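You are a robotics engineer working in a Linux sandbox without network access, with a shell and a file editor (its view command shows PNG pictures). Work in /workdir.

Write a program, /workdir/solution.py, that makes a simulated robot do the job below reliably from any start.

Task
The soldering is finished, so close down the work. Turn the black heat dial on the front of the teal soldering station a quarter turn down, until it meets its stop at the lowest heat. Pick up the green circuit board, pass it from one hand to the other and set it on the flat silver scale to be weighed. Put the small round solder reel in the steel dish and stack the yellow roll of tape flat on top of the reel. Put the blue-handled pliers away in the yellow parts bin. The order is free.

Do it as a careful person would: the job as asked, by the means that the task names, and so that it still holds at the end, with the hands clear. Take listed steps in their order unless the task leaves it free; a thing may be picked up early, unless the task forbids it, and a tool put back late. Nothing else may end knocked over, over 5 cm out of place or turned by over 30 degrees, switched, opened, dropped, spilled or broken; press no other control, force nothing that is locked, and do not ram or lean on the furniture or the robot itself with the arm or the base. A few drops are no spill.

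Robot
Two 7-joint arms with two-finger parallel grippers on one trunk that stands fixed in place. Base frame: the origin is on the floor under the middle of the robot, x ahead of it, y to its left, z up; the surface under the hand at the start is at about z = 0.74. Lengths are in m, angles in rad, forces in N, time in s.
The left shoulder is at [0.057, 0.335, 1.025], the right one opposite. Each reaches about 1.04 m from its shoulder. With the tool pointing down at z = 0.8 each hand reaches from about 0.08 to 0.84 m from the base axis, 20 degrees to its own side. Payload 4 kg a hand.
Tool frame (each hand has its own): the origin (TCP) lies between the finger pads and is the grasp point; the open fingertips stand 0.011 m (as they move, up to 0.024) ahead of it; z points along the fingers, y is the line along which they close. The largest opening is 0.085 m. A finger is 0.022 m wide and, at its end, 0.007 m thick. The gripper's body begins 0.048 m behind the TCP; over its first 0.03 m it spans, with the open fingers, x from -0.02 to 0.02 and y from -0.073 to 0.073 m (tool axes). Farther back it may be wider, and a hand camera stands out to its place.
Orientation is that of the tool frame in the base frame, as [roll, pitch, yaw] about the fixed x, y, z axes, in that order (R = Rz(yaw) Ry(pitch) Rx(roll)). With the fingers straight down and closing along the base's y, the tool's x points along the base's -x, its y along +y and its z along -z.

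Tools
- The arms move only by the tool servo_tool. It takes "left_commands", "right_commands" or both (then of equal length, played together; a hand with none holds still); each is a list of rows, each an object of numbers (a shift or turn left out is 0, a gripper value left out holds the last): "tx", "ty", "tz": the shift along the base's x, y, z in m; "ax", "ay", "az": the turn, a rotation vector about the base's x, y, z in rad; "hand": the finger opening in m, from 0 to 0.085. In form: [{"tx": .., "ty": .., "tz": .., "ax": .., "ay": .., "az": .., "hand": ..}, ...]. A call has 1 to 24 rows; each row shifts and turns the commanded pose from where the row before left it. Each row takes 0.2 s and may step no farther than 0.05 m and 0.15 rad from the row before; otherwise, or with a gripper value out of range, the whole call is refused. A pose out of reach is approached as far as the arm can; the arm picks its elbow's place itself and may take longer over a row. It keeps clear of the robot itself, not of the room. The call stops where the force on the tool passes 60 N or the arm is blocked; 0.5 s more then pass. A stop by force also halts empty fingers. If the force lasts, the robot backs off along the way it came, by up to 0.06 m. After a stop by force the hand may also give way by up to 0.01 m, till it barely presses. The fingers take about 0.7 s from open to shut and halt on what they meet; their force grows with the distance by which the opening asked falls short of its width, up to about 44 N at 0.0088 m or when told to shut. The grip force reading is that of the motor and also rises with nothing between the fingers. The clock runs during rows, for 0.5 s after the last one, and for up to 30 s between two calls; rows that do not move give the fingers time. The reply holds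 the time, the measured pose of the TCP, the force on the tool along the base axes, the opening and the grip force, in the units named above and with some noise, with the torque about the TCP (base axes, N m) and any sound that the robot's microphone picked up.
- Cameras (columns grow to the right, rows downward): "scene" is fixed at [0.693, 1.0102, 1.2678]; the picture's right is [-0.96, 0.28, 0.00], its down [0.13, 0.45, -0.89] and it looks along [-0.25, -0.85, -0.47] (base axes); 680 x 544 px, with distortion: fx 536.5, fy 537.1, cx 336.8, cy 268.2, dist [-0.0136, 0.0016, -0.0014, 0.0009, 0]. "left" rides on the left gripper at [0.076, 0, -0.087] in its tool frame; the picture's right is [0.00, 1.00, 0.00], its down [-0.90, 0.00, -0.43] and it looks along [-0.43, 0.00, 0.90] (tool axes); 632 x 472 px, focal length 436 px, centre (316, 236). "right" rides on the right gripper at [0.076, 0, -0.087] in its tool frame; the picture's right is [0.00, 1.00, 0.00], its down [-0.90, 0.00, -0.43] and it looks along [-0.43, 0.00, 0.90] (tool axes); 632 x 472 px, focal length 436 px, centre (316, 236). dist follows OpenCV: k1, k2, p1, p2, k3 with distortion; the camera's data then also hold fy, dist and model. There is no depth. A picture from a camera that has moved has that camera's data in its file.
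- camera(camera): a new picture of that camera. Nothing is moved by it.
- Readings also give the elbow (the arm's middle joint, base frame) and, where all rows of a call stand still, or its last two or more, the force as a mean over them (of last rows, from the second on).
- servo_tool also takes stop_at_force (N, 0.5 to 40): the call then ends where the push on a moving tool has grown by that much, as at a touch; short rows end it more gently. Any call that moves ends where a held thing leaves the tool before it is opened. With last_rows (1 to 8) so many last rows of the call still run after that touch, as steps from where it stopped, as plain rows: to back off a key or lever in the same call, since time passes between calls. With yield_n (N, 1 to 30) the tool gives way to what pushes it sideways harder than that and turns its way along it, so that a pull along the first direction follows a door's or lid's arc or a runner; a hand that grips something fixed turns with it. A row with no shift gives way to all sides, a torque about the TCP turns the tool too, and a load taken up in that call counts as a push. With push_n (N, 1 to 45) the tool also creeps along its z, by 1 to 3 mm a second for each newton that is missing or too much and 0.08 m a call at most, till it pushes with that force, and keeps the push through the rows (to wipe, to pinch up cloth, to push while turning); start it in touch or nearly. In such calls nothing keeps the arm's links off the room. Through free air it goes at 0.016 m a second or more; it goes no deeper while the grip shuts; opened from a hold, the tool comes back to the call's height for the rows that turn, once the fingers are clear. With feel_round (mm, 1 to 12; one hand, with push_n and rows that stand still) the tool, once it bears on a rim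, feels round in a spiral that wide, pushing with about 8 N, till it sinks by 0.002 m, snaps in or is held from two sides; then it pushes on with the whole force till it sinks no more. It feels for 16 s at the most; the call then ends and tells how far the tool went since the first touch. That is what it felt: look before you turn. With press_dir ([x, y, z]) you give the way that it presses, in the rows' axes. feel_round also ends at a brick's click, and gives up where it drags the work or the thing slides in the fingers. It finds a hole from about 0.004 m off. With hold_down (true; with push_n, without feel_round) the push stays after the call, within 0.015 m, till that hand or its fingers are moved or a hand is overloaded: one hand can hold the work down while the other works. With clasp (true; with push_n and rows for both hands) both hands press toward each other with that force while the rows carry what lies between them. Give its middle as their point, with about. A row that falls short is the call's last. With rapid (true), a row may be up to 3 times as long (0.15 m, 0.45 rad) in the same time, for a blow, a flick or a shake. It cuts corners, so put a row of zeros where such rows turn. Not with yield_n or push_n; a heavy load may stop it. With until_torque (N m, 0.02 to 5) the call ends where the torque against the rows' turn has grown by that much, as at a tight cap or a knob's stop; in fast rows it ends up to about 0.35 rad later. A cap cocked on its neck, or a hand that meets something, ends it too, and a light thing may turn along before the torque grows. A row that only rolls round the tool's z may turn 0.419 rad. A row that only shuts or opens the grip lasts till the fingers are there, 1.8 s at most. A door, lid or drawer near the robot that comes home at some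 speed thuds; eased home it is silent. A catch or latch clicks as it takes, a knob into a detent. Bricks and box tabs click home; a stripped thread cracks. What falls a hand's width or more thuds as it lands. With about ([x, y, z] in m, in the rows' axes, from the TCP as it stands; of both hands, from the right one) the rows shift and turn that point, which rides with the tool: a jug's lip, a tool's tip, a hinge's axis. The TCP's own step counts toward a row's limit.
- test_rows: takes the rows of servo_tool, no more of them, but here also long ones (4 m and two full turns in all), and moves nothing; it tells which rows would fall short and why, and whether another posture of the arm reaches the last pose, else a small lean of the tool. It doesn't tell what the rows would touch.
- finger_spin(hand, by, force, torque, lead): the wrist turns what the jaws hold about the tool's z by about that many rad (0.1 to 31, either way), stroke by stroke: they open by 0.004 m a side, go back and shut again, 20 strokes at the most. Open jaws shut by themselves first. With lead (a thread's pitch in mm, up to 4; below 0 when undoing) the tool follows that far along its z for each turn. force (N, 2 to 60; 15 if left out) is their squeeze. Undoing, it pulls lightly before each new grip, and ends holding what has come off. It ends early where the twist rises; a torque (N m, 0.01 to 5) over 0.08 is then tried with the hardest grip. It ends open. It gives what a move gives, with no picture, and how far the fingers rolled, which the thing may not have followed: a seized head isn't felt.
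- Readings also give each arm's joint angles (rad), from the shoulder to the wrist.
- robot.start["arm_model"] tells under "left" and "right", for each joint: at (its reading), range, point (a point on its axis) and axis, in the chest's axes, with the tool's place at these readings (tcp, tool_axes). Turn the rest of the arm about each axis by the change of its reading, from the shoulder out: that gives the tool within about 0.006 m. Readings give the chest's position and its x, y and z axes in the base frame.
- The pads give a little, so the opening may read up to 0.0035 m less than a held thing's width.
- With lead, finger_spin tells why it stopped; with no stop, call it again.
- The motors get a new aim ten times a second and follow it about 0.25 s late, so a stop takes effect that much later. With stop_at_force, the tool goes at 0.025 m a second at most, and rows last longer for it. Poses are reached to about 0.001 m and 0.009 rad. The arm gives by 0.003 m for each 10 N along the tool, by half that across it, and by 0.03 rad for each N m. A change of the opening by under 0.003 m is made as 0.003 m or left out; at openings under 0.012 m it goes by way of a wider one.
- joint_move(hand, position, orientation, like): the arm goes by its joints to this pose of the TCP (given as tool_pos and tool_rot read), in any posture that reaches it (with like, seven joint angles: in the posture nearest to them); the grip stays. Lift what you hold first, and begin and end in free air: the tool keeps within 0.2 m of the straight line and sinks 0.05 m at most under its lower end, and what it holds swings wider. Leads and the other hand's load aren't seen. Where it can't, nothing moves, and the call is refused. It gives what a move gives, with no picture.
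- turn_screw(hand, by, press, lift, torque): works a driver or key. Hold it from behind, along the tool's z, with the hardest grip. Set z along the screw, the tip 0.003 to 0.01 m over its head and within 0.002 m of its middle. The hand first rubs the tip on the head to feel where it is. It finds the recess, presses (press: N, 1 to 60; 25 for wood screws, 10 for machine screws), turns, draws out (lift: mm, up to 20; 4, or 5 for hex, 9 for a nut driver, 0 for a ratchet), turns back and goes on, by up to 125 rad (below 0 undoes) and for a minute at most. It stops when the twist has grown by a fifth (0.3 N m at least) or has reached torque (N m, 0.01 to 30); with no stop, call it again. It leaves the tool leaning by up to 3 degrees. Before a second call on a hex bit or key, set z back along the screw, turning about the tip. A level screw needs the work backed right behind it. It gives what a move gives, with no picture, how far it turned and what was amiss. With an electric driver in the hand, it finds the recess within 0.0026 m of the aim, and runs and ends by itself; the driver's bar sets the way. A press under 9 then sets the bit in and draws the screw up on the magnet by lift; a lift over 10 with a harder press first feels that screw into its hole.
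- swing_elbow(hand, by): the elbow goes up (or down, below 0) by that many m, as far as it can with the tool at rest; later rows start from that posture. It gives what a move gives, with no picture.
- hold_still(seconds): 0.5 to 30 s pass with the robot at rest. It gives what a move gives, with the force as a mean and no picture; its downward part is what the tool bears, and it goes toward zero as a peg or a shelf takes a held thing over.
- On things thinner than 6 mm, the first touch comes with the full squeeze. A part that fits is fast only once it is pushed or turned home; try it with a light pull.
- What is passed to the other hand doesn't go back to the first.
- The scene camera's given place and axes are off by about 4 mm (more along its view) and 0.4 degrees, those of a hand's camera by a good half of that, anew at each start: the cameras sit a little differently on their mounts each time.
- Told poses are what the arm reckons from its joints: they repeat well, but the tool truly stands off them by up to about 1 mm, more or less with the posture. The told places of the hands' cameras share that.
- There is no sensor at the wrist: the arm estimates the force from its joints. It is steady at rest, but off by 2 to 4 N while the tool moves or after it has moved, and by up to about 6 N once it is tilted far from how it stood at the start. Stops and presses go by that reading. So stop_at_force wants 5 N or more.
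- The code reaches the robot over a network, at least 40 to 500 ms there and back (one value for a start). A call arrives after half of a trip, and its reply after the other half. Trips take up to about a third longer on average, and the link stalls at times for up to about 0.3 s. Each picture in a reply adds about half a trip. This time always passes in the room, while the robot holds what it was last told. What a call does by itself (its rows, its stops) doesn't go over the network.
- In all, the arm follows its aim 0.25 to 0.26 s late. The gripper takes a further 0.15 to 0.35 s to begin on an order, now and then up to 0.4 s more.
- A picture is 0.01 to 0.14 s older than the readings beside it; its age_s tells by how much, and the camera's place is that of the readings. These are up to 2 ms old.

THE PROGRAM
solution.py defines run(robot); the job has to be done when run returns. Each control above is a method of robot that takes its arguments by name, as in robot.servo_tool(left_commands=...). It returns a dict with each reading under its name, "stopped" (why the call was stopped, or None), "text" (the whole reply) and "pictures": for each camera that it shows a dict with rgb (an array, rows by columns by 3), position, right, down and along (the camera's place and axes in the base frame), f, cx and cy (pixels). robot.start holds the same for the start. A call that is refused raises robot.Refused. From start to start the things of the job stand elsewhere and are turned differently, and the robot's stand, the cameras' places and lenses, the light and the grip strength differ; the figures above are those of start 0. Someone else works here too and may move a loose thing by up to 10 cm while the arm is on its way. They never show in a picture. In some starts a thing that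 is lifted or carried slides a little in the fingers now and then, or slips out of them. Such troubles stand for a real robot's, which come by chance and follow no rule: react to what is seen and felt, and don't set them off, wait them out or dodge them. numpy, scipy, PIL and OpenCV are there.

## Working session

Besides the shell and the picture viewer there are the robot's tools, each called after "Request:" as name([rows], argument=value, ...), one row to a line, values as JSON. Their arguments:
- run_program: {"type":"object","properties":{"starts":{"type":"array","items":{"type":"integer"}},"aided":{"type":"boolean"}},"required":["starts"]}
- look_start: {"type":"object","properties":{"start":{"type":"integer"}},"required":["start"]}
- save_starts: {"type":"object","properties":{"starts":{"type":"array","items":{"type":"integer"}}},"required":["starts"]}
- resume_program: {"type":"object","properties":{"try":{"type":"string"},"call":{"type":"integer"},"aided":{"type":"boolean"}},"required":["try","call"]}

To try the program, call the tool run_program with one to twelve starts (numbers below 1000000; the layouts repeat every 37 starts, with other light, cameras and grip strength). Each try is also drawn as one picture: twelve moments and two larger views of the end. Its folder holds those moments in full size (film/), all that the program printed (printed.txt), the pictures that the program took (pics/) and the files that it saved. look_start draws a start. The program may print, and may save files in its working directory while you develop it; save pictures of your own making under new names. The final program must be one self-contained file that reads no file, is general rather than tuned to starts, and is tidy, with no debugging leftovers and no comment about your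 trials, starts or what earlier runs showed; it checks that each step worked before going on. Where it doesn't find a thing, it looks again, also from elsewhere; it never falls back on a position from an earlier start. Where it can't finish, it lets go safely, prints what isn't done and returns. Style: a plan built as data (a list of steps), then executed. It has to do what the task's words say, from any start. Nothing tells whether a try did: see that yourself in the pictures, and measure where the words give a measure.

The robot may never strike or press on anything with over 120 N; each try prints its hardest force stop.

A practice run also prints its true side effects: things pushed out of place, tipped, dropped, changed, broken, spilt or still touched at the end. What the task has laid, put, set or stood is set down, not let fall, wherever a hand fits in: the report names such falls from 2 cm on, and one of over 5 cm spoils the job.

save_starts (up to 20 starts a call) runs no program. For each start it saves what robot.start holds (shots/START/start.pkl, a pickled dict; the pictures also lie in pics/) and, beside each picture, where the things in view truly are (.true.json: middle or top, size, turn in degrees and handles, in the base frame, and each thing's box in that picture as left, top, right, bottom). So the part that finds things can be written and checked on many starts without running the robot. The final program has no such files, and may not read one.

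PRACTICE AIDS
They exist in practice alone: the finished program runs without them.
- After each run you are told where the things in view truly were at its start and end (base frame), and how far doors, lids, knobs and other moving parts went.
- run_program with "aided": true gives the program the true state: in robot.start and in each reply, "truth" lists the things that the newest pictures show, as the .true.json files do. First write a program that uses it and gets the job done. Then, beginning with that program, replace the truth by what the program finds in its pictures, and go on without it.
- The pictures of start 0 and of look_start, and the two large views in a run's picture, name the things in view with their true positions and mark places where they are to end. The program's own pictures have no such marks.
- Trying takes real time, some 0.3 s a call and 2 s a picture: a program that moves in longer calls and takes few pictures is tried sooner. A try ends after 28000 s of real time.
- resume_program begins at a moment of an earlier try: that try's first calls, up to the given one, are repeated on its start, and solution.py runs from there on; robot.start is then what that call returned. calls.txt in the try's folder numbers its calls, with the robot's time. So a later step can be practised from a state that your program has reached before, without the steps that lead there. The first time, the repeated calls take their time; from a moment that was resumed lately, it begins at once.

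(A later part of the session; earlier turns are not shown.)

```bash
cd /workdir/dev; cat p4_arm.py p5_bench.py
```

```text
# ----------------------------------------------------------------------------------------- arms

WRIST_LENGTH = 0.3095           # from the wrist's middle to the TCP
STRETCH = (0.254, 0.726)        # usable distances from shoulder to wrist
CAMERA_SLANT = deg(25.5)        # the tool's tilt at which its camera looks straight down
TRAVEL_HEIGHT = 0.94
SQUEEZE = 0.012                 # how far under a thing's width the fingers are told to close


@dataclass(frozen=True, eq=False)
class Pose:
    """A pose of the TCP. With no tilt or roll the fingers point down.

    yaw is the bearing of the camera's side and counts whole turns of the wrist;
    tilt swings the fingers toward that side, roll swings them along their closing line.
    """
    pos: np.ndarray
    yaw: float
    tilt: float = 0.0
    roll: float = 0.0

    @property
    def frame(self):
        angles = [self.yaw, -self.tilt, np.pi + self.roll]
        return Frame(self.pos, Rotation.from_euler("ZYX", angles).as_matrix())

    def shifted(self, shift):
        return replace(self, pos=self.pos + shift)

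    def at_height(self, height):
        return self.shifted((height - self.pos[2]) * UP)

    def toward(self, other, share):
        return Pose(*(a + (b - a) * share for a, b in zip(vars(self).values(), vars(other).values())))

    def turn_to(self, other):
        return abs(other.yaw - self.yaw) + np.hypot(other.tilt - self.tilt, other.roll - self.roll)


def lean(up):
    """Tilt and roll of a tool in whose axes this vector points up."""
    return float(np.arcsin(np.clip(up[0], -1, 1))), float(np.arctan2(-up[1], -up[2]))


def tool_with(point, at, yaw, tilt=0.0, roll=0.0):
    """The pose in which a point of the tool frame lies at a place."""
    pose = Pose(np.array(at, float), yaw, tilt, roll)
    return pose.shifted(-pose.frame.rot @ point)


class Link:
    """The robot and its newest readings."""

    def __init__(self, robot):
        self.robot, self.readings = robot, robot.start

    def call(self, tool, **arguments):
        try:
            reply = getattr(self.robot, tool)(**arguments)
        except self.robot.Refused as refusal:
            raise Trouble(f"{tool} was refused: {refusal}") from refusal
        if "left_tool_pos" in reply:
            self.readings = reply
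        return reply


class Arm:
    def __init__(self, link, name, side):
        self.link, self.name, self.side = link, name, side
        start = link.robot.start
        self.shoulder = np.add(start["chest position"], start["arm_model"][name]["point"][1])
        self.yaw = bearing(self.tool.pos - self.shoulder) - side * self.reading("joint angles")[6]
        self.mount = np.zeros(3)    # correction of the camera's place, in its own axes
        self.wood = None            # the bench's colour in its camera
        self.load = None            # the thing that it holds ...
        self.hold = None            # ... and that thing's frame in the tool frame

    def reading(self, key):
        return self.link.readings[f"{self.name}_{key}"]

    @property
    def tool(self):
        rot = Rotation.from_euler("xyz", self.reading("tool_rot")).as_matrix()
        return Frame(np.array(self.reading("tool_pos"), float), rot)

    @property
    def pose(self):
        tool = self.tool
        return Pose(tool.pos, self.yaw + wrap(tool.yaw - self.yaw), *lean(tool.rot[2]))

    @property
    def opening(self):
        return self.reading("grip_width")

    @property
    def carried(self):
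        return self.tool.carry(self.hold)

    def to_wrist(self, pose):
        return pose.pos - WRIST_LENGTH * pose.frame.rot[:, 2] - self.shoulder

    def spin(self, pose):
        """How far the wrist is turned from the middle of its range."""
        return pose.yaw - bearing(pose.pos - self.shoulder)

    def strain(self, pose):
        """0 for an easy pose, more near the arm's limits, infinite beyond them."""
        stretch = np.linalg.norm(self.to_wrist(pose))
        if not (STRETCH[0] <= stretch <= STRETCH[1] and -3.4 < self.side * self.spin(pose) < 3.0):
            return np.inf
        return float(ramp(stretch, 0.69, STRETCH[1]) + ramp(stretch, 0.28, STRETCH[0])
                     + 2 * ramp(abs(self.spin(pose)), 2.2, 3.4))

    def effort(self, pose):
        return self.strain(pose) + 0.1 * self.pose.turn_to(pose)

    def unwound(self, pose):
        """The same pose with the number of wrist turns that suits the arm best."""
        return min((replace(pose, yaw=pose.yaw - self.spin(pose) + wrap(self.spin(pose)) + whole)
                    for whole in (-2 * np.pi, 0, 2 * np.pi)), key=self.effort)

    def line(self, start, goal, shift, angle, ease=False):
        """Poses from start to goal, bent where needed to keep the wrist within reach."""
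        length = max(np.linalg.norm(goal.pos - start.pos) / shift, start.turn_to(goal) / angle)
        count = max(1, int(np.ceil(length * (1.5 if ease else 1))))
        poses = []
        for share in np.arange(1, count) / count:
            pose = start.toward(goal, share * share * (3 - 2 * share) if ease else share)
            wrist = self.to_wrist(pose)
            out = np.hypot(*wrist[:2])
            limits = np.sqrt(np.maximum(np.square(STRETCH) - wrist[2] ** 2, 0))
            poses.append(pose.shifted((np.clip(out, *limits) - out) * heading(bearing(wrist))))
        return poses + [goal]

    def path(self, goals, shift, angle, ease=False):
        poses = [self.pose]
        for goal in goals:
            poses += self.line(poses[-1], goal, shift, angle, ease)
        return poses

    @staticmethod
    def rows(poses):
        frames = [pose.frame for pose in poses]
        moves = [np.r_[b.pos - a.pos, Rotation.from_matrix(b.rot @ a.rot.T).as_rotvec()]
                 for a, b in zip(frames, frames[1:])]
        return [dict(zip(("tx", "ty", "tz", "ax", "ay", "az"), move.tolist())) for move in moves]

    def can_follow(self, goals):
        for coarse in (1, 2, 4, 8):
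            rows = self.rows(self.path(goals, 0.1 * coarse, 0.5 * min(coarse, 3)))
            if len(rows) <= 24:
                break
        reply = self.link.call("test_rows", **{f"{self.name}_commands": rows[:24]})
        return f"{self.name} hand would fall short" not in reply

    def send(self, rows, **options):
        stopped = self.link.call("servo_tool", **{f"{self.name}_commands": rows}, **options)["stopped"]
        if self.load and stopped and not options:
            self.link.call("hold_still", seconds=1.0)
        return stopped

    def check_load(self):
        if self.load and self.opening < self.load.width - 0.75 * SQUEEZE:
            thing, where, self.load = self.load, self.carried.pos, None
            raise Dropped(thing, where)

    def play(self, poses, opening=None, **options):
        """Run through poses; the reason of an early stop, or None."""
        fine = poses[:1]
        for pose in poses[1:]:
            parts = int(np.linalg.norm(pose.pos - fine[-1].pos) / 0.049) + 1
            fine += [fine[-1].toward(pose, (k + 1) / parts) for k in range(parts)]
        rows = self.rows(fine)
        if opening is not None:
            rows[0]["hand"] = float(opening)
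        for first in range(0, len(rows), 24):
            stopped = self.send(rows[first:first + 24], **options)
            last = fine[first:first + 25]
            self.yaw = (last[0].yaw + last[-1].yaw) / 2
            self.yaw = self.pose.yaw
            self.check_load()
            if stopped:
                return stopped
        return None

    def move(self, *goals, opening=None, pace=1.0):
        gentle = self.load is not None
        shift, angle = (0.035, 0.11) if gentle else (0.045, 0.14)
        stopped = self.play(self.path(goals, pace * shift, angle, gentle), opening)
        pose = self.pose
        if stopped or np.linalg.norm(pose.pos - goals[-1].pos) > 0.008 or pose.turn_to(goals[-1]) > 0.08:
            raise Trouble(f"the {self.name} arm did not get to its place ({stopped or 'out of reach'})")

    def creep(self, goal, force=7.0, step=0.004):
        """Go slowly toward the goal till something resists; how far it stays short of the goal."""
        short = np.inf
        for _ in range(3):
            if not self.play(self.path([goal], step, 0.03), stop_at_force=force):
                break
            before, short = short, np.linalg.norm(goal.pos - self.tool.pos)
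            if short < 0.007 or before - short < 0.003:
                break
        return float(np.linalg.norm(goal.pos - self.tool.pos))

    def set_fingers(self, opening):
        self.send([{"hand": float(np.clip(opening, 0, FULLY_OPEN))}])

    def route(self, goal):
        """Up, across and down: the way of an empty hand."""
        here = self.pose
        if apart(here.pos, goal.pos) < 0.025 and here.turn_to(goal) < 0.3:
            return [goal]
        rise = [here.at_height(TRAVEL_HEIGHT)] * int(here.pos[2] < TRAVEL_HEIGHT - 0.005)
        over = [goal.at_height(TRAVEL_HEIGHT)] * int(goal.pos[2] < TRAVEL_HEIGHT - 0.005)
        return [self.within_reach(pose) for pose in rise + over] + [goal]

    def within_reach(self, pose):
        return self.line(pose, pose.shifted(1e-4 * UP), 0.6e-4, 1)[0]

    def travel(self, goal, opening=None):
        route = self.route(goal)
        if opening is not None and self.tool.pos[2] < TRAVEL_HEIGHT - 0.05 and len(route) > 1:
            self.move(route.pop(0))
        self.move(*route, opening=opening)

    def park(self):
        place = np.array([0.33, 0.54 * self.side, 1.12])
        if np.linalg.norm(self.tool.pos - place) > 0.02:
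            spin = np.clip(self.spin(self.pose), -1.6, 1.6)
            self.travel(Pose(place, bearing(place - self.shoulder) + spin), FULLY_OPEN)

    def raw_view(self, reply=None):
        reply = reply or self.link.call("camera", camera=self.name)
        view = View(reply["pictures"][self.name], self.tool, self.wood)
        if self.wood is None:
            self.wood = view.wood
        return view

    def adjust(self, view, opening):
        """Correct the view's camera place and mask the fingers in it."""
        view.camera = Frame(view.camera.pos + view.camera.rot @ self.mount, view.camera.rot)
        for part in finger_parts(opening):
            view.hide(view.tool.place(part), 3)
        return view

    def look(self):
        return self.adjust(self.raw_view(), self.opening)


class Dropped(Trouble):
    def __init__(self, thing, where):
        super().__init__(f"the {thing.name} slipped out of the fingers")
        self.thing, self.where = thing, where


# ------------------------------------------------------------- what is known of the bench

BENCH_MIDDLE = np.array([0.55, 0.0, BENCH])
BENCH_RADIUS = 0.75

# (x, y to the arm's own side, z, tilt) of the places from which a hand surveys the bench
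LOOKOUTS = ((0.36, 0.25, 1.17, deg(25)), (0.52, 0.2, 1.12, deg(52)))
MORE_LOOKOUTS = ((0.36, 0.0, 1.12, deg(20)), (0.58, 0.0, 1.08, deg(35)), (0.36, 0.5, 1.15, deg(25)),
                 (0.58, 0.42, 1.12, deg(35)))


def hand_points(opening):
    """Points all over a hand, in the tool frame."""
    share = np.linspace(0, 1, 5)[:, None, None, None]
    cloud = [(part[:, None] * share + part * (1 - share)).reshape(-1, 3)
             for part in finger_parts(opening)]
    return np.unique(np.round(np.vstack(cloud + [HAND_BODY]) / 0.002), axis=0) * 0.002


def outside(thing, frame, points):
    """How far points lie outside a thing's ground plan; negative within it."""
    local = frame.local(points)
    if not thing.period:
        return np.hypot(local[..., 0], local[..., 1]) - thing.radius
    return (abs(local[..., :2]) - abs(thing.body[:, :2]).max(0)).max(-1)


class Bench:
    def __init__(self, robot):
        self.link = Link(robot)
        self.left, self.right = self.arms = Arm(self.link, "left", 1), Arm(self.link, "right", -1)
        self.places = {}        # thing -> its frame when it was last seen
        self.views = []
        self.misses = []        # tool poses at which a grip went wrong
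        self.passed_to = None   # the arm that has been handed the board

    def other(self, arm):
        return self.right if arm is self.left else self.left

    def holder(self, thing):
        return next((arm for arm in self.arms if arm.load is thing), None)

    def take_turn(self, arm):
        if not self.other(arm).load:
            self.other(arm).park()

    def within(self, container, points, inset=0.0):
        if container not in self.places or self.holder(container):
            return np.zeros(np.shape(points)[:-1], bool)
        return outside(container, self.places[container], points) < -inset

    def ground(self, thing, spots):
        """The level at which a thing would stand on these spots."""
        level = np.full(spots.shape[:-1], BENCH)
        if thing.width:
            for support, height in ((SCALE, SCALE.height), (DISH, DISH_FLOOR), (BIN, BIN_FLOOR)):
                level = np.where(self.within(support, spots), BENCH + height, level)
        if thing is TAPE and REEL in self.places:
            level = np.where(self.within(REEL, spots), self.places[REEL].pos[2] + REEL.height, level)
        return level

    def clearance(self, points, ignore=(), hollow=False):
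        """The least distance from the points to the things whose places are known."""
        least = 1.0
        for thing, frame in self.places.items():
            if thing not in ignore and not self.holder(thing):
                side = outside(thing, frame, points)
                above = points[..., 2] - frame.pos[2] - thing.height
                if hollow and thing is BIN:
                    side = np.maximum(side, -side - 0.003)
                elif hollow and thing is DISH:
                    side = np.maximum(side, 0.4 * above - side - 0.002)
                least = min(least, np.maximum(side, above).min())
        return least

    def clutter(self, points, thing=None):
        """For each point, whether all views that show it show something other than the bench."""
        taken = np.ones(points.shape[:-1])
        for view in self.views:
            layer = np.maximum(view.tint("clutter"), 1 - view.clear)
            taken = np.minimum(taken, 1 - view.read(1 - layer, view.pixels(points)))
        return taken

    # ---- looking

    def look(self, arm):
        view = arm.look()
        if arm.load:
            self.measure_hold(arm, view)
            view.hide(arm.carried.place(arm.load.body), 6)
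        self.views = self.views[-9:] + [view]
        return view

    def measure_hold(self, arm, view):
        """See how the thing lies in the fingers; it can only slide and pivot between the pads."""
        thing, tool, believed = arm.load, arm.tool, arm.carried
        closing = tool.rot[:, 1]
        ways = np.vstack([shifts(np.cross(closing, UP), UP), turns(closing)])
        freedom = np.vstack([ways * np.c_[[0.005, 0.005, 0.1]], 0.001 * shifts(closing)])
        if thing.period:
            freedom = np.vstack([freedom, 0.02 * turns(UP)])
        pads = tool.pos + 0.012 * tool.rot[:, 2]
        twists = box(steps(0.018, 0.003), steps(0.015, 0.003), steps(0.6, 0.1)) @ ways
        sighting = preferring(
            view.best_fit(thing, believed.nudged(np.zeros((1, 6)), pads), freedom, 0.2),
            view.best_fit(thing, believed.nudged(twists, pads), freedom, 0.2))
        if sighting:
            arm.hold = view.tool.relative(sighting.frame)
        return sighting

    def sight(self, view, thing, radius=0.14, least_seen=0.45):
        """Look for a thing in a view, at and around its last place."""
        known = self.places[thing]
        same = Frame(known.pos[None], known.rot[None])
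        sighting = preferring(
            view.best_fit(thing, same, sliding(thing), 0.25),
            view.find(thing, known.pos, radius, lambda spots: self.ground(thing, spots), least_seen))
        if sighting:
            frame = sighting.frame
            yaw = known.yaw + wrap(frame.yaw - known.yaw, thing.period) if thing.period else 0.0
            self.places[thing] = upright(frame.pos, yaw)
        return sighting

    def survey(self, views, things):
        """Note the things that these views show well; the others are returned."""
        missing = []
        for thing in things:
            sightings = [view.find(thing, BENCH_MIDDLE, BENCH_RADIUS,
                                   lambda spots: self.ground(thing, spots), 0.65) for view in views]
            sightings = [s for s in sightings if s and s.sure and s.seen > 0.6]
            if sightings:
                self.places[thing] = max(sightings, key=lambda s: s.merit).frame
            else:
                missing.append(thing)
        return missing

    def go_to_lookout(self, arm, lookout):
        x, y, z, tilt = lookout
        arm.travel(Pose(np.array([x, y * arm.side, z]), 0.0, tilt), FULLY_OPEN)

    def first_survey(self):
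        raw = {arm: [arm.raw_view(self.link.robot.start)] for arm in self.arms}
        for lookout, arm in product(LOOKOUTS, self.arms):
            self.go_to_lookout(arm, lookout)
            raw[arm].append(arm.raw_view())
        for arm, views in raw.items():
            arm.mount = mount_error(views)
            self.views += [arm.adjust(view, FULLY_OPEN) for view in views]
        self.survey(self.views, THINGS)

    def search(self, thing):
        """Look all over the bench for a thing."""
        for lookout, arm in product(LOOKOUTS + MORE_LOOKOUTS, self.arms):
            if not arm.load:
                self.take_turn(arm)
                self.go_to_lookout(arm, lookout)
                if not self.survey([self.look(arm)], [thing]):
                    return
        self.places.pop(thing, None)
        raise Trouble(f"the {thing.name} cannot be found")

    def view_from_above(self, point, distance, arms, swing=0.0):
        """Bring a camera to look down at a point; an arm that holds something keeps it level."""
        options = []
        for arm in arms:
            outward = bearing(point - arm.shoulder)
            tilts = [arm.pose.tilt] if arm.load else deg([25, 10, -5, 40, 55])
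            for yaw, tilt in product([arm.pose.yaw, outward, outward - 1.2, outward + 1.2], tilts):
                aim = np.array([0.076, 0, -0.087]) + distance * np.array([-0.33, 0, 0.944])
                pose = arm.unwound(tool_with(aim, point, yaw + swing, tilt))
                cost = (arm.effort(pose) + abs(tilt - deg(20)) + 0.3 * apart(point, arm.shoulder)
                        + np.linalg.norm(pose.pos - arm.tool.pos))
                options.append((cost, arm, pose))
        arm, pose = self.choose(options, lambda arm, pose: arm.route(pose), "a place to look from")
        arm.travel(pose, None if arm.load else FULLY_OPEN)
        return self.look(arm)

    def choose(self, options, way, what):
        """The cheapest (cost, arm, pose) whose way the arm can follow."""
        for cost, arm, pose in sorted(options, key=lambda option: option[0])[:25]:
            if np.isfinite(cost):
                self.take_turn(arm)
                if arm.can_follow(way(arm, pose)):
                    return arm, pose
        raise Trouble(f"no arm can reach {what}")

    def locate(self, thing):
        """Find a thing anew: from above its last place, from another side, then anywhere."""
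        arms = [arm for arm in self.arms if arm.load] or self.arms
        if thing in self.places:
            for distance, swing in ((0.24 + thing.radius, 0.0), (0.4, 1.0)):
                view = self.view_from_above(self.places[thing].pos, distance, arms, swing)
                if self.sight(view, thing, 0.2):
                    return view
        self.search(thing)
        return self.views[-1]

    def place_of(self, thing):
        if thing not in self.places:
            self.search(thing)
        return self.places[thing]


def preferring(expected, other):
    """The sighting where the thing was expected, unless the other is clearly better; or None."""
    if other and other.sure and (not expected or other.merit > expected.merit + 0.1
                                 or not expected.sure):
        return other
    return expected if expected and expected.sure else None
```

```bash
cd /workdir/dev; cat p6_tasks.py p9_dev.py build.sh
```

```text
# --------------------------------------------------------------------------- picking and placing

CARRY_LEVEL = BENCH + 0.05      # a carried thing's underside clears the small parts on the bench
FINGER_ROOM = 0.0145            # opening beyond a thing's width
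TIP_CLEARANCE = 0.0025          # of the fingertips over the level on which a thing stands
PLIERS_GRIP = -0.005            # along the pliers, near their centre of weight
GIVER_GRIP, TAKER_GRIP = 0.019, 0.009   # to either side of the board's middle
TAKER_TILT = deg(55)


def grip_pose(thing, spot, yaw, tilt=0.0, roll=0.0):
    """Fingertips just clear of the ground, with the pads on both sides of a spot of the thing."""
    rise = TIP_CLEARANCE + 0.011 * abs(np.sin(tilt)) + (thing.width / 2 + 0.008) * abs(np.sin(roll))
    tip = spot + rise * UP + (0.0095 - rise) * np.tan(tilt) * heading(yaw)
    return tool_with(tip_reach(thing.width) * UP, tip, yaw, tilt, roll)


def grips(bench, thing, to_pass=False):
    """Ways to take a thing where it lies, each with a cost."""
    frame = bench.places[thing]
    if thing is BOARD:
        sides = [(frame.yaw + end, GIVER_GRIP * to_pass * heading(frame.yaw + end))
                 for end in (0, np.pi)]
        leans = product(deg([0, -10, -20, -30] + [15, 30] * (not to_pass)), deg([0, -4, 4]))
    elif thing is PLIERS:
        sides = [(frame.yaw + end, PLIERS_GRIP * heading(frame.yaw)) for end in (0, np.pi)]
        leans = product(deg([0, -8, 8, -16, 16]), deg([0, -5, 5]))
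    else:
        sides = [(yaw, 0) for yaw in deg(np.arange(0, 360, 15))]
        leans = product(deg([0, -12, 12, -24, 24]), [0.0])
    for (yaw, offset), (tilt, roll) in product(sides, leans):
        yield 4 * abs(tilt) + 25 * abs(roll), grip_pose(thing, frame.pos + offset, yaw, tilt, roll)


def crowding(bench, thing, poses):
    """For each grip, how much the hand would be in the way of other things."""
    opening = thing.width + FINGER_ROOM
    hand, tip = hand_points(opening), tip_reach(opening)
    across = steps(0.013, 0.0065)
    pads = box(across, opening / 2 + np.array([0.002, 0.007, 0.012, 0.017]), (tip - 0.004, tip - 0.016))
    links = box(across, opening / 2 + np.array([0.022, 0.034]), (tip - 0.036,))
    probes = np.vstack([pads, links, pads * [1, -1, 1], links * [1, -1, 1]])
    frames = [pose.frame for pose in poses]
    costs = 8 * bench.clutter(np.array([frame.place(probes) for frame in frames])).mean(1)
    for index, (pose, frame) in enumerate(zip(poses, frames)):
        points = frame.place(hand)
        low = points[points[:, 2] > bench.places[thing].pos[2] + 0.008]
        under = [t for t in (SCALE, REEL) if bench.within(t, bench.places[thing].pos)]
        costs[index] += 12 * ramp(bench.clearance(low, [thing] + under, True), 0.012, -0.004) ** 2
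        costs[index] += sum(3 for arm, missed in bench.misses if apart(missed.pos, pose.pos) < 0.015
                            and abs(wrap(missed.yaw - pose.yaw)) < 0.4)
    return costs


def plan_grip(bench, thing, arms, later, to_pass):
    """The best arm and grip; later(arm, pose) is the cost of what follows from that grip."""
    options = []
    for (cost, pose), arm in product(list(grips(bench, thing, to_pass)), arms):
        pose = arm.unwound(pose)
        cost += arm.effort(pose) + apart(pose.pos, arm.shoulder)
        if np.isfinite(cost + arm.strain(pose.shifted(0.05 * UP))):
            options.append([cost, arm, pose])
    options = sorted(options, key=lambda option: option[0])[:120]
    if options:
        for option, cost in zip(options, crowding(bench, thing, [pose for *_, pose in options])):
            option[0] += cost + later(*option[1:])
    return bench.choose(options, lambda arm, pose: arm.route(pose), f"the {thing.name}")


def following(pose, before, after):
    """A pose that has moved along with a thing."""
    spin = wrap(after.yaw - before.yaw)
    return replace(pose, pos=after.pos + turn(spin * UP) @ (pose.pos - before.pos), yaw=pose.yaw + spin)


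def close_in(bench, arm, thing, grip):
    """Come down over a thing, looking at it twice; the corrected grip, or None if it has moved."""
    for height in (0.1, 0.035):
        before = bench.places[thing]
        over = arm.within_reach(grip.shifted(height * UP))
        arm.travel(over, thing.width + FINGER_ROOM)
        if not bench.sight(bench.look(arm), thing):
            bench.locate(thing)
            return None
        after = bench.places[thing]
        if apart(before.pos, after.pos) > 0.012 or abs(wrap(after.yaw - before.yaw)) > 0.15:
            return None
        grip = following(grip, before, after)
    return grip


def pick_up(bench, thing, arms, later, to_pass=False):
    bench.place_of(thing)
    for _ in range(5):
        arm, grip = plan_grip(bench, thing, arms, later, to_pass)
        grip = close_in(bench, arm, thing, grip)
        if grip:
            break
    else:
        raise Trouble(f"the {thing.name} does not stay where it was seen")
    arm.move(grip.shifted(0.028 * UP))
    short = arm.creep(grip)
    if short > 0.007:
        bench.misses.append((arm, grip))
        raise Trouble(f"the fingers met something on their way down to the {thing.name}")
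    if short > 0.002:
        arm.move(arm.pose.shifted(0.002 * UP))
    grasp(arm, thing, bench.places[thing])
    return arm


def grasp(arm, thing, frame):
    """Close the fingers on a thing and check by their opening that they have it."""
    arm.set_fingers(thing.width - SQUEEZE)
    if abs(arm.opening - thing.width) > 0.006:
        found = arm.opening
        arm.set_fingers(thing.width + FINGER_ROOM)
        raise Trouble(f"the fingers closed to {found * 1000:.0f} mm on the {thing.name}")
    hold = arm.tool.relative(frame)
    arm.load, arm.hold = thing, Frame(hold.pos * [1, 0, 1], hold.rot)


def holding_at(arm, hold, spot, yaw, roll=0.0):
    """The pose that holds a thing level, with its underside at the spot."""
    tilt, level_roll = lean(hold.rot[:, 2])
    return arm.unwound(tool_with(hold.pos, spot, yaw, tilt, level_roll + roll))


def carry_way(bench, arm, goal):
    """Up, across and to the goal's place, no higher than needed to clear what is on the bench."""
    load = arm.hold.place(arm.load.body)
    points = np.vstack([hand_points(arm.opening), load])
    here = arm.pose
    level = [pose.pos[2] + CARRY_LEVEL - pose.frame.place(load)[:, 2].min() for pose in (here, goal)]
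    for height in max(*level, goal.pos[2]) + np.arange(0, 0.2, 0.005):
        ends = [arm.within_reach(pose.at_height(height)) for pose in (here, goal)]
        poses = ends[:1] + arm.line(*ends, 0.02, 0.2)
        if bench.clearance(np.vstack([pose.frame.place(points) for pose in poses])) > 0.009:
            break
    return ends


def carry(bench, arm, goal):
    arm.move(*carry_way(bench, arm, goal))


def rest_poses(bench, arm, thing, hold, support, yaws=None):
    """Ways to set a held thing on its support, each with a cost."""
    frame = bench.place_of(support)
    spot = frame.pos.copy()
    spot[2] = BENCH + {DISH: DISH_FLOOR, BIN: BIN_FLOOR, SCALE: SCALE.height}.get(
        support, frame.pos[2] - BENCH + support.height)
    if support is BIN:
        for end, roll in product((0, np.pi), deg([0, -4, 4])):
            pose = holding_at(arm, hold, spot, frame.yaw + end, roll)
            knuckles = frame.local(pose.frame.place(-0.075 * UP[None])[0])
            yield arm.effort(pose) + 25 * abs(roll), pose.shifted(-knuckles[1] * frame.rot[:, 1])
        return
    if support is SCALE:
        spot += PAN_OFFSET * heading(frame.yaw) * np.sign(np.cos(frame.yaw))
    outward = bearing(spot - arm.shoulder)
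    for yaw in yaws or outward + deg(np.arange(-180, 180, 30)):
        pose = holding_at(arm, hold, spot, yaw)
        yield arm.effort(pose) + 0.4 * abs(arm.spin(pose)), pose


PAN_OFFSET = 0.015      # the scale's display and key lie along the edge that faces the robot


def rest_cost(bench, thing, support):
    """For plan_grip: how hard it would be to set the thing down from a given grip."""
    known = {}

    def cost(arm, grip):
        key = arm, grip.tilt, grip.roll, thing.period and round(wrap(grip.yaw), 2)
        if key not in known:
            hold = grip.frame.relative(bench.places[thing])
            known[key] = min(cost for cost, _ in rest_poses(bench, arm, thing, hold, support))
        return known[key]
    return cost


def set_down(bench, arm, support):
    """Carry the arm's load to its support, see that this is still there, and set the load on it."""
    thing = arm.load
    for _ in range(4):
        before = bench.place_of(support)
        options = [(cost, arm, pose) for cost, pose in rest_poses(bench, arm, thing, arm.hold, support)]
        _, rest = bench.choose(options, lambda arm, pose: carry_way(bench, arm, pose) + [pose],
                               f"the {support.name}")
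        back = {DISH: 0.04, REEL: 0.05, SCALE: 0.08}.get(support, 0.0)
        carry(bench, arm, rest.shifted(0.04 * UP - back * heading(rest.yaw)))
        if not bench.sight(bench.look(arm), support):
            bench.locate(support)
        elif apart(before.pos, bench.places[support].pos) < 0.015 and abs(
                wrap(before.yaw - bench.places[support].yaw)) < 0.1:
            break
    else:
        raise Trouble(f"the {support.name} does not stay where it was seen")
    poses = [pose for _, pose in rest_poses(bench, arm, thing, arm.hold, support, [rest.yaw])]
    lower(bench, arm, min(poses, key=rest.turn_to), 0.05 if support is BIN else 0.016)


def lower(bench, arm, rest, feel_from):
    """Bring the load down till it rests, let go of it and lift the hand clear."""
    thing = arm.load
    over = arm.within_reach(rest.at_height(max(arm.tool.pos[2], rest.pos[2] + feel_from)))
    arm.move(over)
    arm.move(rest.shifted(feel_from * UP), pace=0.6)
    press = 0.005
    short = arm.creep(rest.shifted(-press * UP), 6.0, 0.0025) - press
    if short > 0.015:
        arm.move(over)
        raise Trouble(f"the {thing.name} met something on its way down")
    frame = arm.carried
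    bench.places[thing] = upright([*frame.pos[:2], (rest.frame.carry(arm.hold)).pos[2]],
                                  frame.yaw if thing.period else 0.0)
    arm.load = None
    arm.set_fingers(arm.opening + (0.01 if thing is PLIERS else FINGER_ROOM))
    arm.move(arm.within_reach(arm.pose.shifted(0.1 * UP)), pace=0.5)


def put(bench, thing, support):
    bench.place_of(support)
    arm = bench.holder(thing) or pick_up(bench, thing, bench.arms, rest_cost(bench, thing, support))
    set_down(bench, arm, support)


def free_spots(bench, spots, radius):
    """The cost of each spot as a place over which to hold or set a thing."""
    ring = np.vstack([circle(share * radius, 0.002, 12) for share in (0.3, 0.65, 1.0)])
    points = spots[:, None] + ring
    near = [ramp(bench.clearance(around), 0.01, -0.01) for around in points]
    return 5 * bench.clutter(points).mean(1) + 3 * np.array(near)


# ------------------------------------------------------------------------------------ handing over

def taking_pose(giver_pose, board):
    """The pose in which the other hand takes the free end of the board."""
    along = board.rot[:, 0] * np.sign(board.rot[:, 0] @ heading(giver_pose.yaw))
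    tip = giver_pose.pos + tip_reach(BOARD.width) * giver_pose.frame.rot[:, 2]
    given = (tip - board.pos) @ along
    spot = board.pos + along * min(-TAKER_GRIP, given - GIVER_GRIP - TAKER_GRIP)
    return grip_pose(BOARD, spot, giver_pose.yaw, TAKER_TILT)


def hand_over(bench, giver):
    taker = bench.other(giver)
    spots = box(np.arange(0.46, 0.67, 0.03), np.arange(-0.22, 0.11, 0.03), (BENCH,))
    options = []
    for spot, cost in zip(spots, free_spots(bench, spots, 0.07)):
        pose = holding_at(giver, giver.hold, spot + (CARRY_LEVEL - BENCH) * UP, giver.side * deg(60))
        taking = taker.unwound(taking_pose(pose, pose.frame.carry(giver.hold)))
        room = bench.clearance(taking.frame.place(HAND_BODY))
        cost += giver.strain(pose) + taker.strain(taking) + 10 * ramp(room, 0.02, 0.005)
        options.append((cost + apart(spot, giver.tool.pos) + apart(spot, bench.places[SCALE].pos),
                        giver, pose))
    _, offer = bench.choose(options, lambda arm, pose: carry_way(bench, arm, pose),
                            "a place to pass the board")
    carry(bench, giver, offer)
    bench.look(giver)
    offer = holding_at(giver, giver.hold, offer.frame.carry(giver.hold).pos, offer.yaw)
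    giver.move(offer)

    taking = taker.unwound(taking_pose(giver.pose, giver.carried))
    back = -taking.frame.rot[:, 2]
    taker.travel(taking.shifted(0.16 * back), BOARD.width + FINGER_ROOM)
    taker.move(taking.shifted(0.05 * back))
    try:
        giver.check_load()
        bench.measure_hold(giver, taker.look())
        taking = taker.unwound(taking_pose(giver.pose, giver.carried))
        taker.move(taking.shifted(0.04 * back))
        if taker.creep(taking, 8.0) > 0.004:
            raise Trouble("the taking hand met something on its way to the board")
        giver.check_load()
        grasp(taker, BOARD, giver.carried)
    except Trouble:
        taker.move(taker.pose.shifted(0.1 * back))
        raise
    giver.load = None
    giver.set_fingers(BOARD.width + FINGER_ROOM)
    bench.passed_to = taker if taker.opening > BOARD.width - 0.006 else None
    giver.move(giver.pose.shifted(0.05 * UP + 0.015 * heading(offer.yaw)), pace=0.5)
    giver.move(giver.within_reach(giver.pose.shifted(0.06 * UP + 0.06 * heading(offer.yaw))))
    giver.park()
    taker.check_load()


def weigh_board(bench):
    bench.place_of(SCALE)
    if not bench.passed_to:
        nearer = min(bench.arms, key=lambda arm: apart(arm.shoulder, bench.places[SCALE].pos))
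        hand_over(bench, bench.holder(BOARD) or pick_up(
            bench, BOARD, bench.arms, lambda arm, pose: 1.5 * (arm is nearer), to_pass=True))
    arm = bench.holder(BOARD) or pick_up(bench, BOARD, [bench.passed_to], rest_cost(bench, BOARD, SCALE))
    set_down(bench, arm, SCALE)


# --------------------------------------------------------------------------------------- the dial
# The dial's frame lies where its axis meets the panel, with x into the station and z up.
# Its angles count clockwise from straight up, as the robot sees them.

DIAL_ON_STATION = np.array([-0.061, -0.02, 0.048])
DIAL_LENGTH, DIAL_WIDTH = 0.0145, 0.0225
LOWEST_HEAT = deg(-100)
DIAL_TILT = deg(55)
STROKE = deg(34)
FIGURES = np.array([(0, -0.0214 * np.sin(a), 0.0214 * np.cos(a)) for a in deg([-100, 0, 100])])


def white_marks(view, frame, spots):
    """How much brighter than the black around them these spots of the panel or dial are."""
    value = np.exp(view.read(view.colour, view.pixels(frame.place(spots)))[..., 2])
    return np.maximum(value - np.median(value) - 0.15, 0)


def find_dial(view, rough):
    """The dial's frame from the three figures printed around it; None if they do not show."""
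    across, upward = steps(0.0066, 0.0003), steps(0.003, 0.0003)
    patch = box((0,), across, upward)
    tries = box((0,), steps(0.009, 0.001), steps(0.012, 0.001))
    spots = tries[:, None, None] + FIGURES[:, None] + patch[::3]
    shift = tries[white_marks(view, rough, spots).mean(2).prod(1).argmax()]
    rows, targets = [UP * 0.2], [rough.pos[2] * 0.2]
    for figure in FIGURES:
        middle = figure + shift
        for _ in range(3):
            white = white_marks(view, rough, middle + patch * [1, 1.1, 1.3])
            if white.mean() < 0.02:
                return None
            middle = white @ (middle + patch * [1, 1.1, 1.3]) / white.sum()
        ray = rough.place(middle[None])[0] - view.camera.pos
        beside = np.eye(3) - np.outer(ray, ray) / (ray @ ray)
        rows += list(beside)
        targets += list(beside @ (view.camera.pos - rough.rot @ figure))
    pos, misfit, *_ = np.linalg.lstsq(np.array(rows), np.array(targets), rcond=None)
    return Frame(pos, rough.rot) if misfit[0] < 0.002 ** 2 else None


def pointer_angle(view, dial):
    """The angle of the white line on the dial's face; None if it does not show."""
    face = box((-DIAL_LENGTH,), steps(0.012, 0.0003), steps(0.012, 0.0003))
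    face = face[np.hypot(*face[:, 1:].T) < 0.0105]
    white = white_marks(view, dial, face)
    if white.max() < 0.15:
        return None
    white = np.maximum(white - 0.3 * white.max(), 0)
    middle = white @ face[:, 1:] / white.sum()
    line = np.linalg.eigh(np.cov(face[:, 1:].T, aweights=white))[1][:, 1]
    y, z = line * np.sign(line @ middle)
    return float(np.arctan2(-y, z))


def dial_grip(dial):
    """Fingers slanting down onto the dial's sides, their upper corners just off the panel."""
    tip = dial.place(np.array([[-0.0025 - 0.011 * np.cos(DIAL_TILT), 0, -0.002]]))[0]
    return tool_with(tip_reach(DIAL_WIDTH) * UP, tip, dial.yaw, DIAL_TILT)


def read_dial(bench):
    """Bring a hand in front of the dial; that arm, the dial's frame and its angle."""
    for back, aside in ((0.045, 0.0), (0.06, 0.012), (0.04, -0.01)):
        station = bench.place_of(STATION)
        station = upright(station.pos, wrap(station.yaw - bearing(station.pos), np.pi) + bearing(station.pos))
        rough = Frame(station.place(DIAL_ON_STATION[None])[0], station.rot)
        grip = dial_grip(rough)
        front = grip.shifted(-back * grip.frame.rot[:, 2] + aside * rough.rot[:, 1])
        options = [(arm.strain(front) + apart(arm.shoulder, front.pos), arm, front) for arm in bench.arms]
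        arm, front = bench.choose(options, lambda arm, pose: arm.route(pose), "the dial")
        arm.travel(front, 0.04)
        view = bench.look(arm)
        dial = find_dial(view, rough)
        angle = dial and pointer_angle(view, dial)
        if angle is not None:
            return arm, dial, angle
        bench.locate(STATION)
    raise Trouble("the heat dial cannot be made out")


def turned_about(dial, pose, angle):
    frame = pose.frame.nudged(angle * turns(dial.rot[:, 0])[0], dial.pos)
    return Pose(frame.pos, pose.yaw + wrap(frame.yaw - pose.yaw), *lean(frame.rot[2]))


def turn_dial_down(bench):
    """Turn it in short strokes, with a grip light enough to slip when the dial meets its stop."""
    arm, dial, angle = read_dial(bench)
    grip, lead = dial_grip(dial), deg(5)
    back = -grip.frame.rot[:, 2]
    loose = DIAL_WIDTH + 0.011

    def swing(start, end, step):
        angles = np.linspace(start, end, int(abs(end - start) / step) + 2)[1:]
        if arm.play([arm.pose] + [turned_about(dial, grip, a) for a in angles]):
            raise Trouble("the hand was stopped while turning the dial")

    try:
        arm.move(grip.shifted(0.025 * back), opening=loose)
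        if arm.creep(grip, 8.0) > 0.004:
            raise Trouble("the fingers met something on their way to the dial")
        total = max(angle - LOWEST_HEAT, 0) + deg(7)
        count = int(np.ceil(total / STROKE))
        at = 0.0
        for _ in range(count):
            swing(at, lead, 0.1)
            arm.set_fingers(DIAL_WIDTH - 0.0037)
            if abs(arm.opening - DIAL_WIDTH + 0.0008) > 0.002:
                raise Trouble("the fingers did not close on the dial")
            at = lead - total / count
            swing(lead, at, 0.04)
            arm.set_fingers(loose)
    finally:
        if arm.opening < loose - 0.004:
            arm.set_fingers(loose)
        arm.move(arm.pose.shifted(-0.04 * arm.tool.rot[:, 2]), pace=0.4)


# -------------------------------------------------------------------------------------- checks

def dial_is_down(bench):
    return abs(read_dial(bench)[2] - LOWEST_HEAT) < deg(5)


def rests_in(bench, thing, support, inset):
    """Look whether a thing lies at least this far within its support's outline."""
    view = bench.locate(support)
    if thing not in bench.places or not bench.sight(view, thing):
        bench.locate(thing)
    return bool(bench.within(support, bench.places[thing].pos, inset))


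def tape_is_stacked(bench):
    return rests_in(bench, TAPE, DISH, 0.04) and apart(
        bench.places[TAPE].pos, bench.places[REEL].pos) < 0.008


# ---------------------------------------------------------------------------------------- the plan

class Step(NamedTuple):
    name: str
    action: Callable
    check: Callable


PLAN = [
    Step("turn the heat dial down to its stop", turn_dial_down, dial_is_down),
    Step("put the pliers in the parts bin",
         lambda bench: put(bench, PLIERS, BIN), lambda bench: rests_in(bench, PLIERS, BIN, 0.03)),
    Step("put the solder reel in the dish",
         lambda bench: put(bench, REEL, DISH), lambda bench: rests_in(bench, REEL, DISH, 0.05)),
    Step("pass the circuit board to the other hand and set it on the scale",
         weigh_board, lambda bench: rests_in(bench, BOARD, SCALE, 0.05)),
    Step("stack the tape on the reel", lambda bench: put(bench, TAPE, REEL), tape_is_stacked),
]
TRIES = 5


def carry_out(bench, step):
    for _ in range(TRIES):
        try:
            step.action(bench)
            if step.check(bench):
                return True
            print(f"{step.name}: the check failed")
        except Dropped as drop:
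            print(f"{step.name}: {drop}")
            bench.places[drop.thing] = upright([*drop.where[:2], BENCH])
            bench.locate(drop.thing)
        except Trouble as trouble:
            print(f"{step.name}: {trouble}")
    return False


def run(robot):
    bench = Bench(robot)
    bench.first_survey()
    undone = [step.name for step in PLAN if not carry_out(bench, step)]
    for arm in bench.arms:
        arm.park()
    print("Not done: " + "; ".join(undone) if undone else "All steps are done.")


# ---- DEV ONLY
import pickle, time, traceback
np.set_printoptions(precision=1,suppress=True,linewidth=200)
_LOG=open('log.txt','w'); _REC=[]; _T={}; _B=[]
NAMES={REEL:'solder reel',TAPE:'insulating tape',BOARD:'servo power board',PLIERS:'pliers',DISH:'dish',BIN:'yellow parts bin',SCALE:'bench scale pan',STATION:'soldering heat dial'}
def log(*a): print(*a,file=_LOG,flush=True)
def true_frame(th,T):
    t=T.get(NAMES[th])
    if t is None: return None
    c=np.array(t.get('centre',t.get('top')),float); yaw=np.radians(t.get('yaw',0))
    if 'foot_top_z' in t and th is not BIN: c[2]-=th.height/2
    else: c[2]=BENCH
    if th is PLIERS: c+=0.0078*heading(yaw+np.pi/2)
    if th is SCALE: c[0]-=0.018; yaw=0
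    if th is STATION: c+=[0.068,0.02,0]
    if th is BIN: yaw+=np.pi
    return upright(c,yaw)
def cmp(th,fr):
    tf=true_frame(th,_T)
    if tf is None: return ''
    return f"err {(fr.pos-tf.pos)*1000} yaw {np.degrees(wrap(fr.yaw-tf.yaw,th.period)) if th.period else 0:.1f} slant {np.degrees(fr.slant):.0f}/{_T[NAMES[th]].get('tilt')}"
def sg(s): return 'None' if s is None else f"c{s.colour:.2f} e{s.edges:.2f} s{s.seen:.2f} @{np.round(s.frame.pos*1000).astype(int)}"
_call=Link.call; _N=[0]
def call(self,tool,**a):
    r=_call(self,tool,**a); _N[0]+=1
    if tool=='camera':
        for t in r.get('truth',[]): _T[t['name']]=t
        b=_B[0]; arm=b.left if a['camera']=='left' else b.right
        _REC.append(dict(n=_N[0],arm=arm.name,tool=tuple(arm.tool),opening=arm.opening,mount=arm.mount,wood=arm.wood,truth=dict(_T),load=arm.load and arm.load.name,hold=arm.hold and tuple(arm.hold),places={k.name:tuple(v) for k,v in b.places.items()}))
        log(f"#{_N[0]} camera {arm.name}")
    elif tool=='test_rows':
        if 'fall short' in r['text']: log(f"#{_N[0]} test",r['text'][:230])
    else:
        h='left' if 'left_commands' in a else 'right'; rows=a.get(h+'_commands',[])
        R=Rotation.from_euler('xyz',r[h+'_tool_rot']).as_matrix()
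        log(f"#{_N[0]} t{r['time']} {tool[:5]} {h[0]} n{len(rows)} {'G' if 'stop_at_force' in a else ''} {np.round(np.array(r[h+'_tool_pos'])*1000,1)} y{np.degrees(bearing(R[:,0])):.0f} t{np.degrees(lean(R[2])[0]):.0f} w{r[h+'_grip_width']*1000:.1f} g{r[h+'_gripper_force']:.0f} F{r[h+'_wrist_force']}",(r['stopped'] or '')[:150],*[f'{k}:{v}' for k,v in r.items() if 'sound' in k or 'heard' in k])
    return r
Link.call=call
def hook(cls,name,after):
    f=getattr(cls,name)
    def g(self,*a,**k):
        r=f(self,*a,**k); after(self,r,*a); return r
    setattr(cls,name,g)
hook(Bench,'__init__',lambda b,r,robot:(_B.append(b),_T.update({t['name']:t for t in robot.start.get('truth',[])})))
hook(Bench,'sight',lambda b,r,view,th,*a:log('   sight',th.name,sg(r),r and cmp(th,r.frame)))
hook(Bench,'measure_hold',lambda b,r,arm,view:log('   hold',arm.load.name,sg(r),r and cmp(arm.load,r.frame)))
hook(Bench,'survey',lambda b,r,views,things:[log('   survey',t.name,'MISSING' if t in r else cmp(t,b.places[t])) for t in things])
_rd=read_dial
def read_dial(b):
    arm,d,a=_rd(b); t=_T.get('soldering heat dial')
    log('   dial',round(np.degrees(a),1),t and (t['now'],(d.pos-t['pivot'])*1000),round(np.degrees(d.yaw),1),'mount',arm.mount*1000); return arm,d,a
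_print=print
def print(*a,**k):
    _print(*a,**k)
    if 'file' not in k: _print('>>>',*a,file=_LOG,flush=True)
_run=run
def run(robot):
    try: _run(robot)
    except BaseException:
        log(traceback.format_exc()); raise
    finally:
        log('cpu',time.process_time()); pickle.dump(_REC,open('rec.pkl','wb'))
cd /workdir/dev; cat p1_head.py p2_shapes.py p3_vision.py p4_arm.py p5_bench.py p6_tasks.py > final.py
if [ "$1" = final ]; then cp final.py ../solution.py; else cat final.py p9_dev.py > ../solution.py; fi; python3 -m py_compile ../solution.py
```

Request:
run_program(starts=[0], aided=true)

```text
start 0: the program crashed; ended at 725 s after 337 calls; force stops 0; side effects: perfboard is still touched; perfboard doesn't lie flat; picture: runs/006_start0/film.png
truly, at the start (base frame, m): soldering heat dial middle [0.847, 0.18, 0.788], turned to -10.0 degrees (shut -100.0, open 100.0); servo power board middle [0.647, 0.261, 0.751], turned 86.0 degrees; bench scale pan top [0.608, -0.29, 0.758], turned -90.0 degrees; solder reel middle [0.559, 0.014, 0.751], turned -66.0 degrees; dish top [0.252, 0.024, 0.754], turned -93.0 degrees; insulating tape middle [0.368, -0.241, 0.749], turned -131.0 degrees; pliers middle [0.351, 0.142, 0.748], turned 0.0 degrees; yellow parts bin top [0.399, 0.451, 0.743], turned -96.0 degrees; servo tester switch middle [0.519, 0.303, 0.768], slid to 0.0 (shut 0.0, open 0.007); servo tester knob middle [0.554, 0.3, 0.773], turned to -90.0 degrees (shut -90.0, open 90.0); first servo plug middle [0.55, 0.261, 0.752], turned 0.0 degrees; servo tester middle [0.55, 0.3, 0.753], turned -90.0 degrees; second servo plug middle [0.482, 0.243, 0.741], turned 0.0 degrees; servo lead middle [0.499, 0.191, 0.742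]; second spare servo middle [0.495, 0.135, 0.753], turned -90.0 degrees; servo lead middle [0.571, 0.201, 0.744]
truly, at the end (base frame, m): soldering heat dial middle [0.847, 0.18, 0.788], turned to -100.0 degrees (shut -100.0, open 100.0); servo power board middle [0.574, -0.013, 0.885], turned -120.0 degrees; bench scale pan top [0.608, -0.29, 0.758], turned -90.0 degrees; solder reel middle [0.252, 0.024, 0.765], turned -124.0 degrees; dish top [0.252, 0.024, 0.754], turned -93.0 degrees; insulating tape middle [0.368, -0.241, 0.749], turned -131.0 degrees; pliers middle [0.409, 0.448, 0.751], turned 84.0 degrees; yellow parts bin top [0.399, 0.451, 0.743], turned -96.0 degrees; spare cardboard wing middle [0.569, -0.086, 0.741], turned -87.0 degrees; red wire clipping middle [0.68, -0.035, 0.741], turned -50.0 degrees; first spare servo shaft middle [0.565, 0.13, 0.768], turned to 0.0 degrees (shut 0.0, open 92.0); first spare servo middle [0.565, 0.135, 0.753], turned -90.0 degrees; second spare servo shaft middle [0.495, 0.13, 0.768], turned to 0.0 degrees (shut 0.0, open 92.0); black wire clipping middle [0.65, 0.1, 0.741], turned 25.0 degrees; second spare servo middle [0.495, 0.135, 0.753], turned -90.0 degrees; green jumper pin middle [0.737, 0.019, 0.741], turned 107.0 degrees
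truly, parts that move: soldering heat dial turns from -100 (shut) to 100 (open) degrees: -10 at the start, -100 to -9.9 on the way, -100 at the end; servo tester switch slides from 0 (shut) to 7 (open) mm: 0 at the start, 0 to 0 on the way, 0 at the end; servo tester knob turns from -90 (shut) to 90 (open) degrees: -90 at the start, -90 to -90 on the way, -90 at the end; bench scale tare button slides from 0 (shut) to 2 (open) mm: -0 at the start, -0 to -0 on the way, -0 at the end; soldering station switch slides from 0 (shut) to 7 (open) mm: 0 at the start, 0 to 0 on the way, 0 at the end; first spare servo shaft turns from 0 (shut) to 92 (open) degrees: 0 at the start, 0 to 0 on the way, 0 at the end; second spare servo shaft turns from 0 (shut) to 92 (open) degrees: 0 at the start, 0 to 0 on the way, 0 at the end; servo tester socket slides from 0 (shut) to 0 (open) mm: -0 at the start, -0 to -0 on the way, -0 at the end
put the solder reel in the dish: the solder reel cannot be found
put the solder reel in the dish: the solder reel cannot be found
put the solder reel in the dish: the solder reel cannot be found
put the solder reel in the dish: the solder reel cannot be found
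put the solder reel in the dish: the solder reel cannot be found
pass the circuit board to the other hand and set it on the scale: the fingers closed to 38 mm on the circuit board
pass the circuit board to the other hand and set it on the scale: the right arm did not get to its place (out of reach)
pass the circuit board to the other hand and set it on the scale: the right arm did not get to its place (out of reach)
pass the circuit board to the other hand and set it on the scale: the right arm did not get to its place (out of reach)
pass the circuit board to the other hand and set it on the scale: the right arm did not get to its place (out of reach)
stack the tape on the reel: the right arm did not get to its place (out of reach)
stack the tape on the reel: the right arm did not get to its place (out of reach)
stack the tape on the reel: the right arm did not get to its place (out of reach)
stack the tape on the reel: the right arm did not get to its place (out of reach)
stack the tape on the reel: the right arm did not get to its place (out of reach)
Traceback (most recent call last):
  File "solution.py", line 1443, in run
    try: _run(robot)
         ~~~~^^^^^^^
  File "solution.py", line 1382, in run
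    arm.park()
    ~~~~~~~~^^
  File "solution.py", line 665, in park
    self.travel(Pose(place, bearing(place - self.shoulder) + spin), FULLY_OPEN)
    ~~~~~~~~~~~^^^^^^^^^^^^^^^^^^^^^^^^^^^^^^^^^^^^^^^^^^^^^^^^^^^^^^^^^^^^^^^^
  File "solution.py", line 658, in travel
    self.move(route.pop(0))
    ~~~~~~~~~^^^^^^^^^^^^^^
  File "solution.py", line 627, in move
    raise Trouble(f"the {self.name} arm did not get to its place ({stopped or 'out of reach'})")
<run_path>.Trouble: the left arm did not get to its place (out of reach)
```

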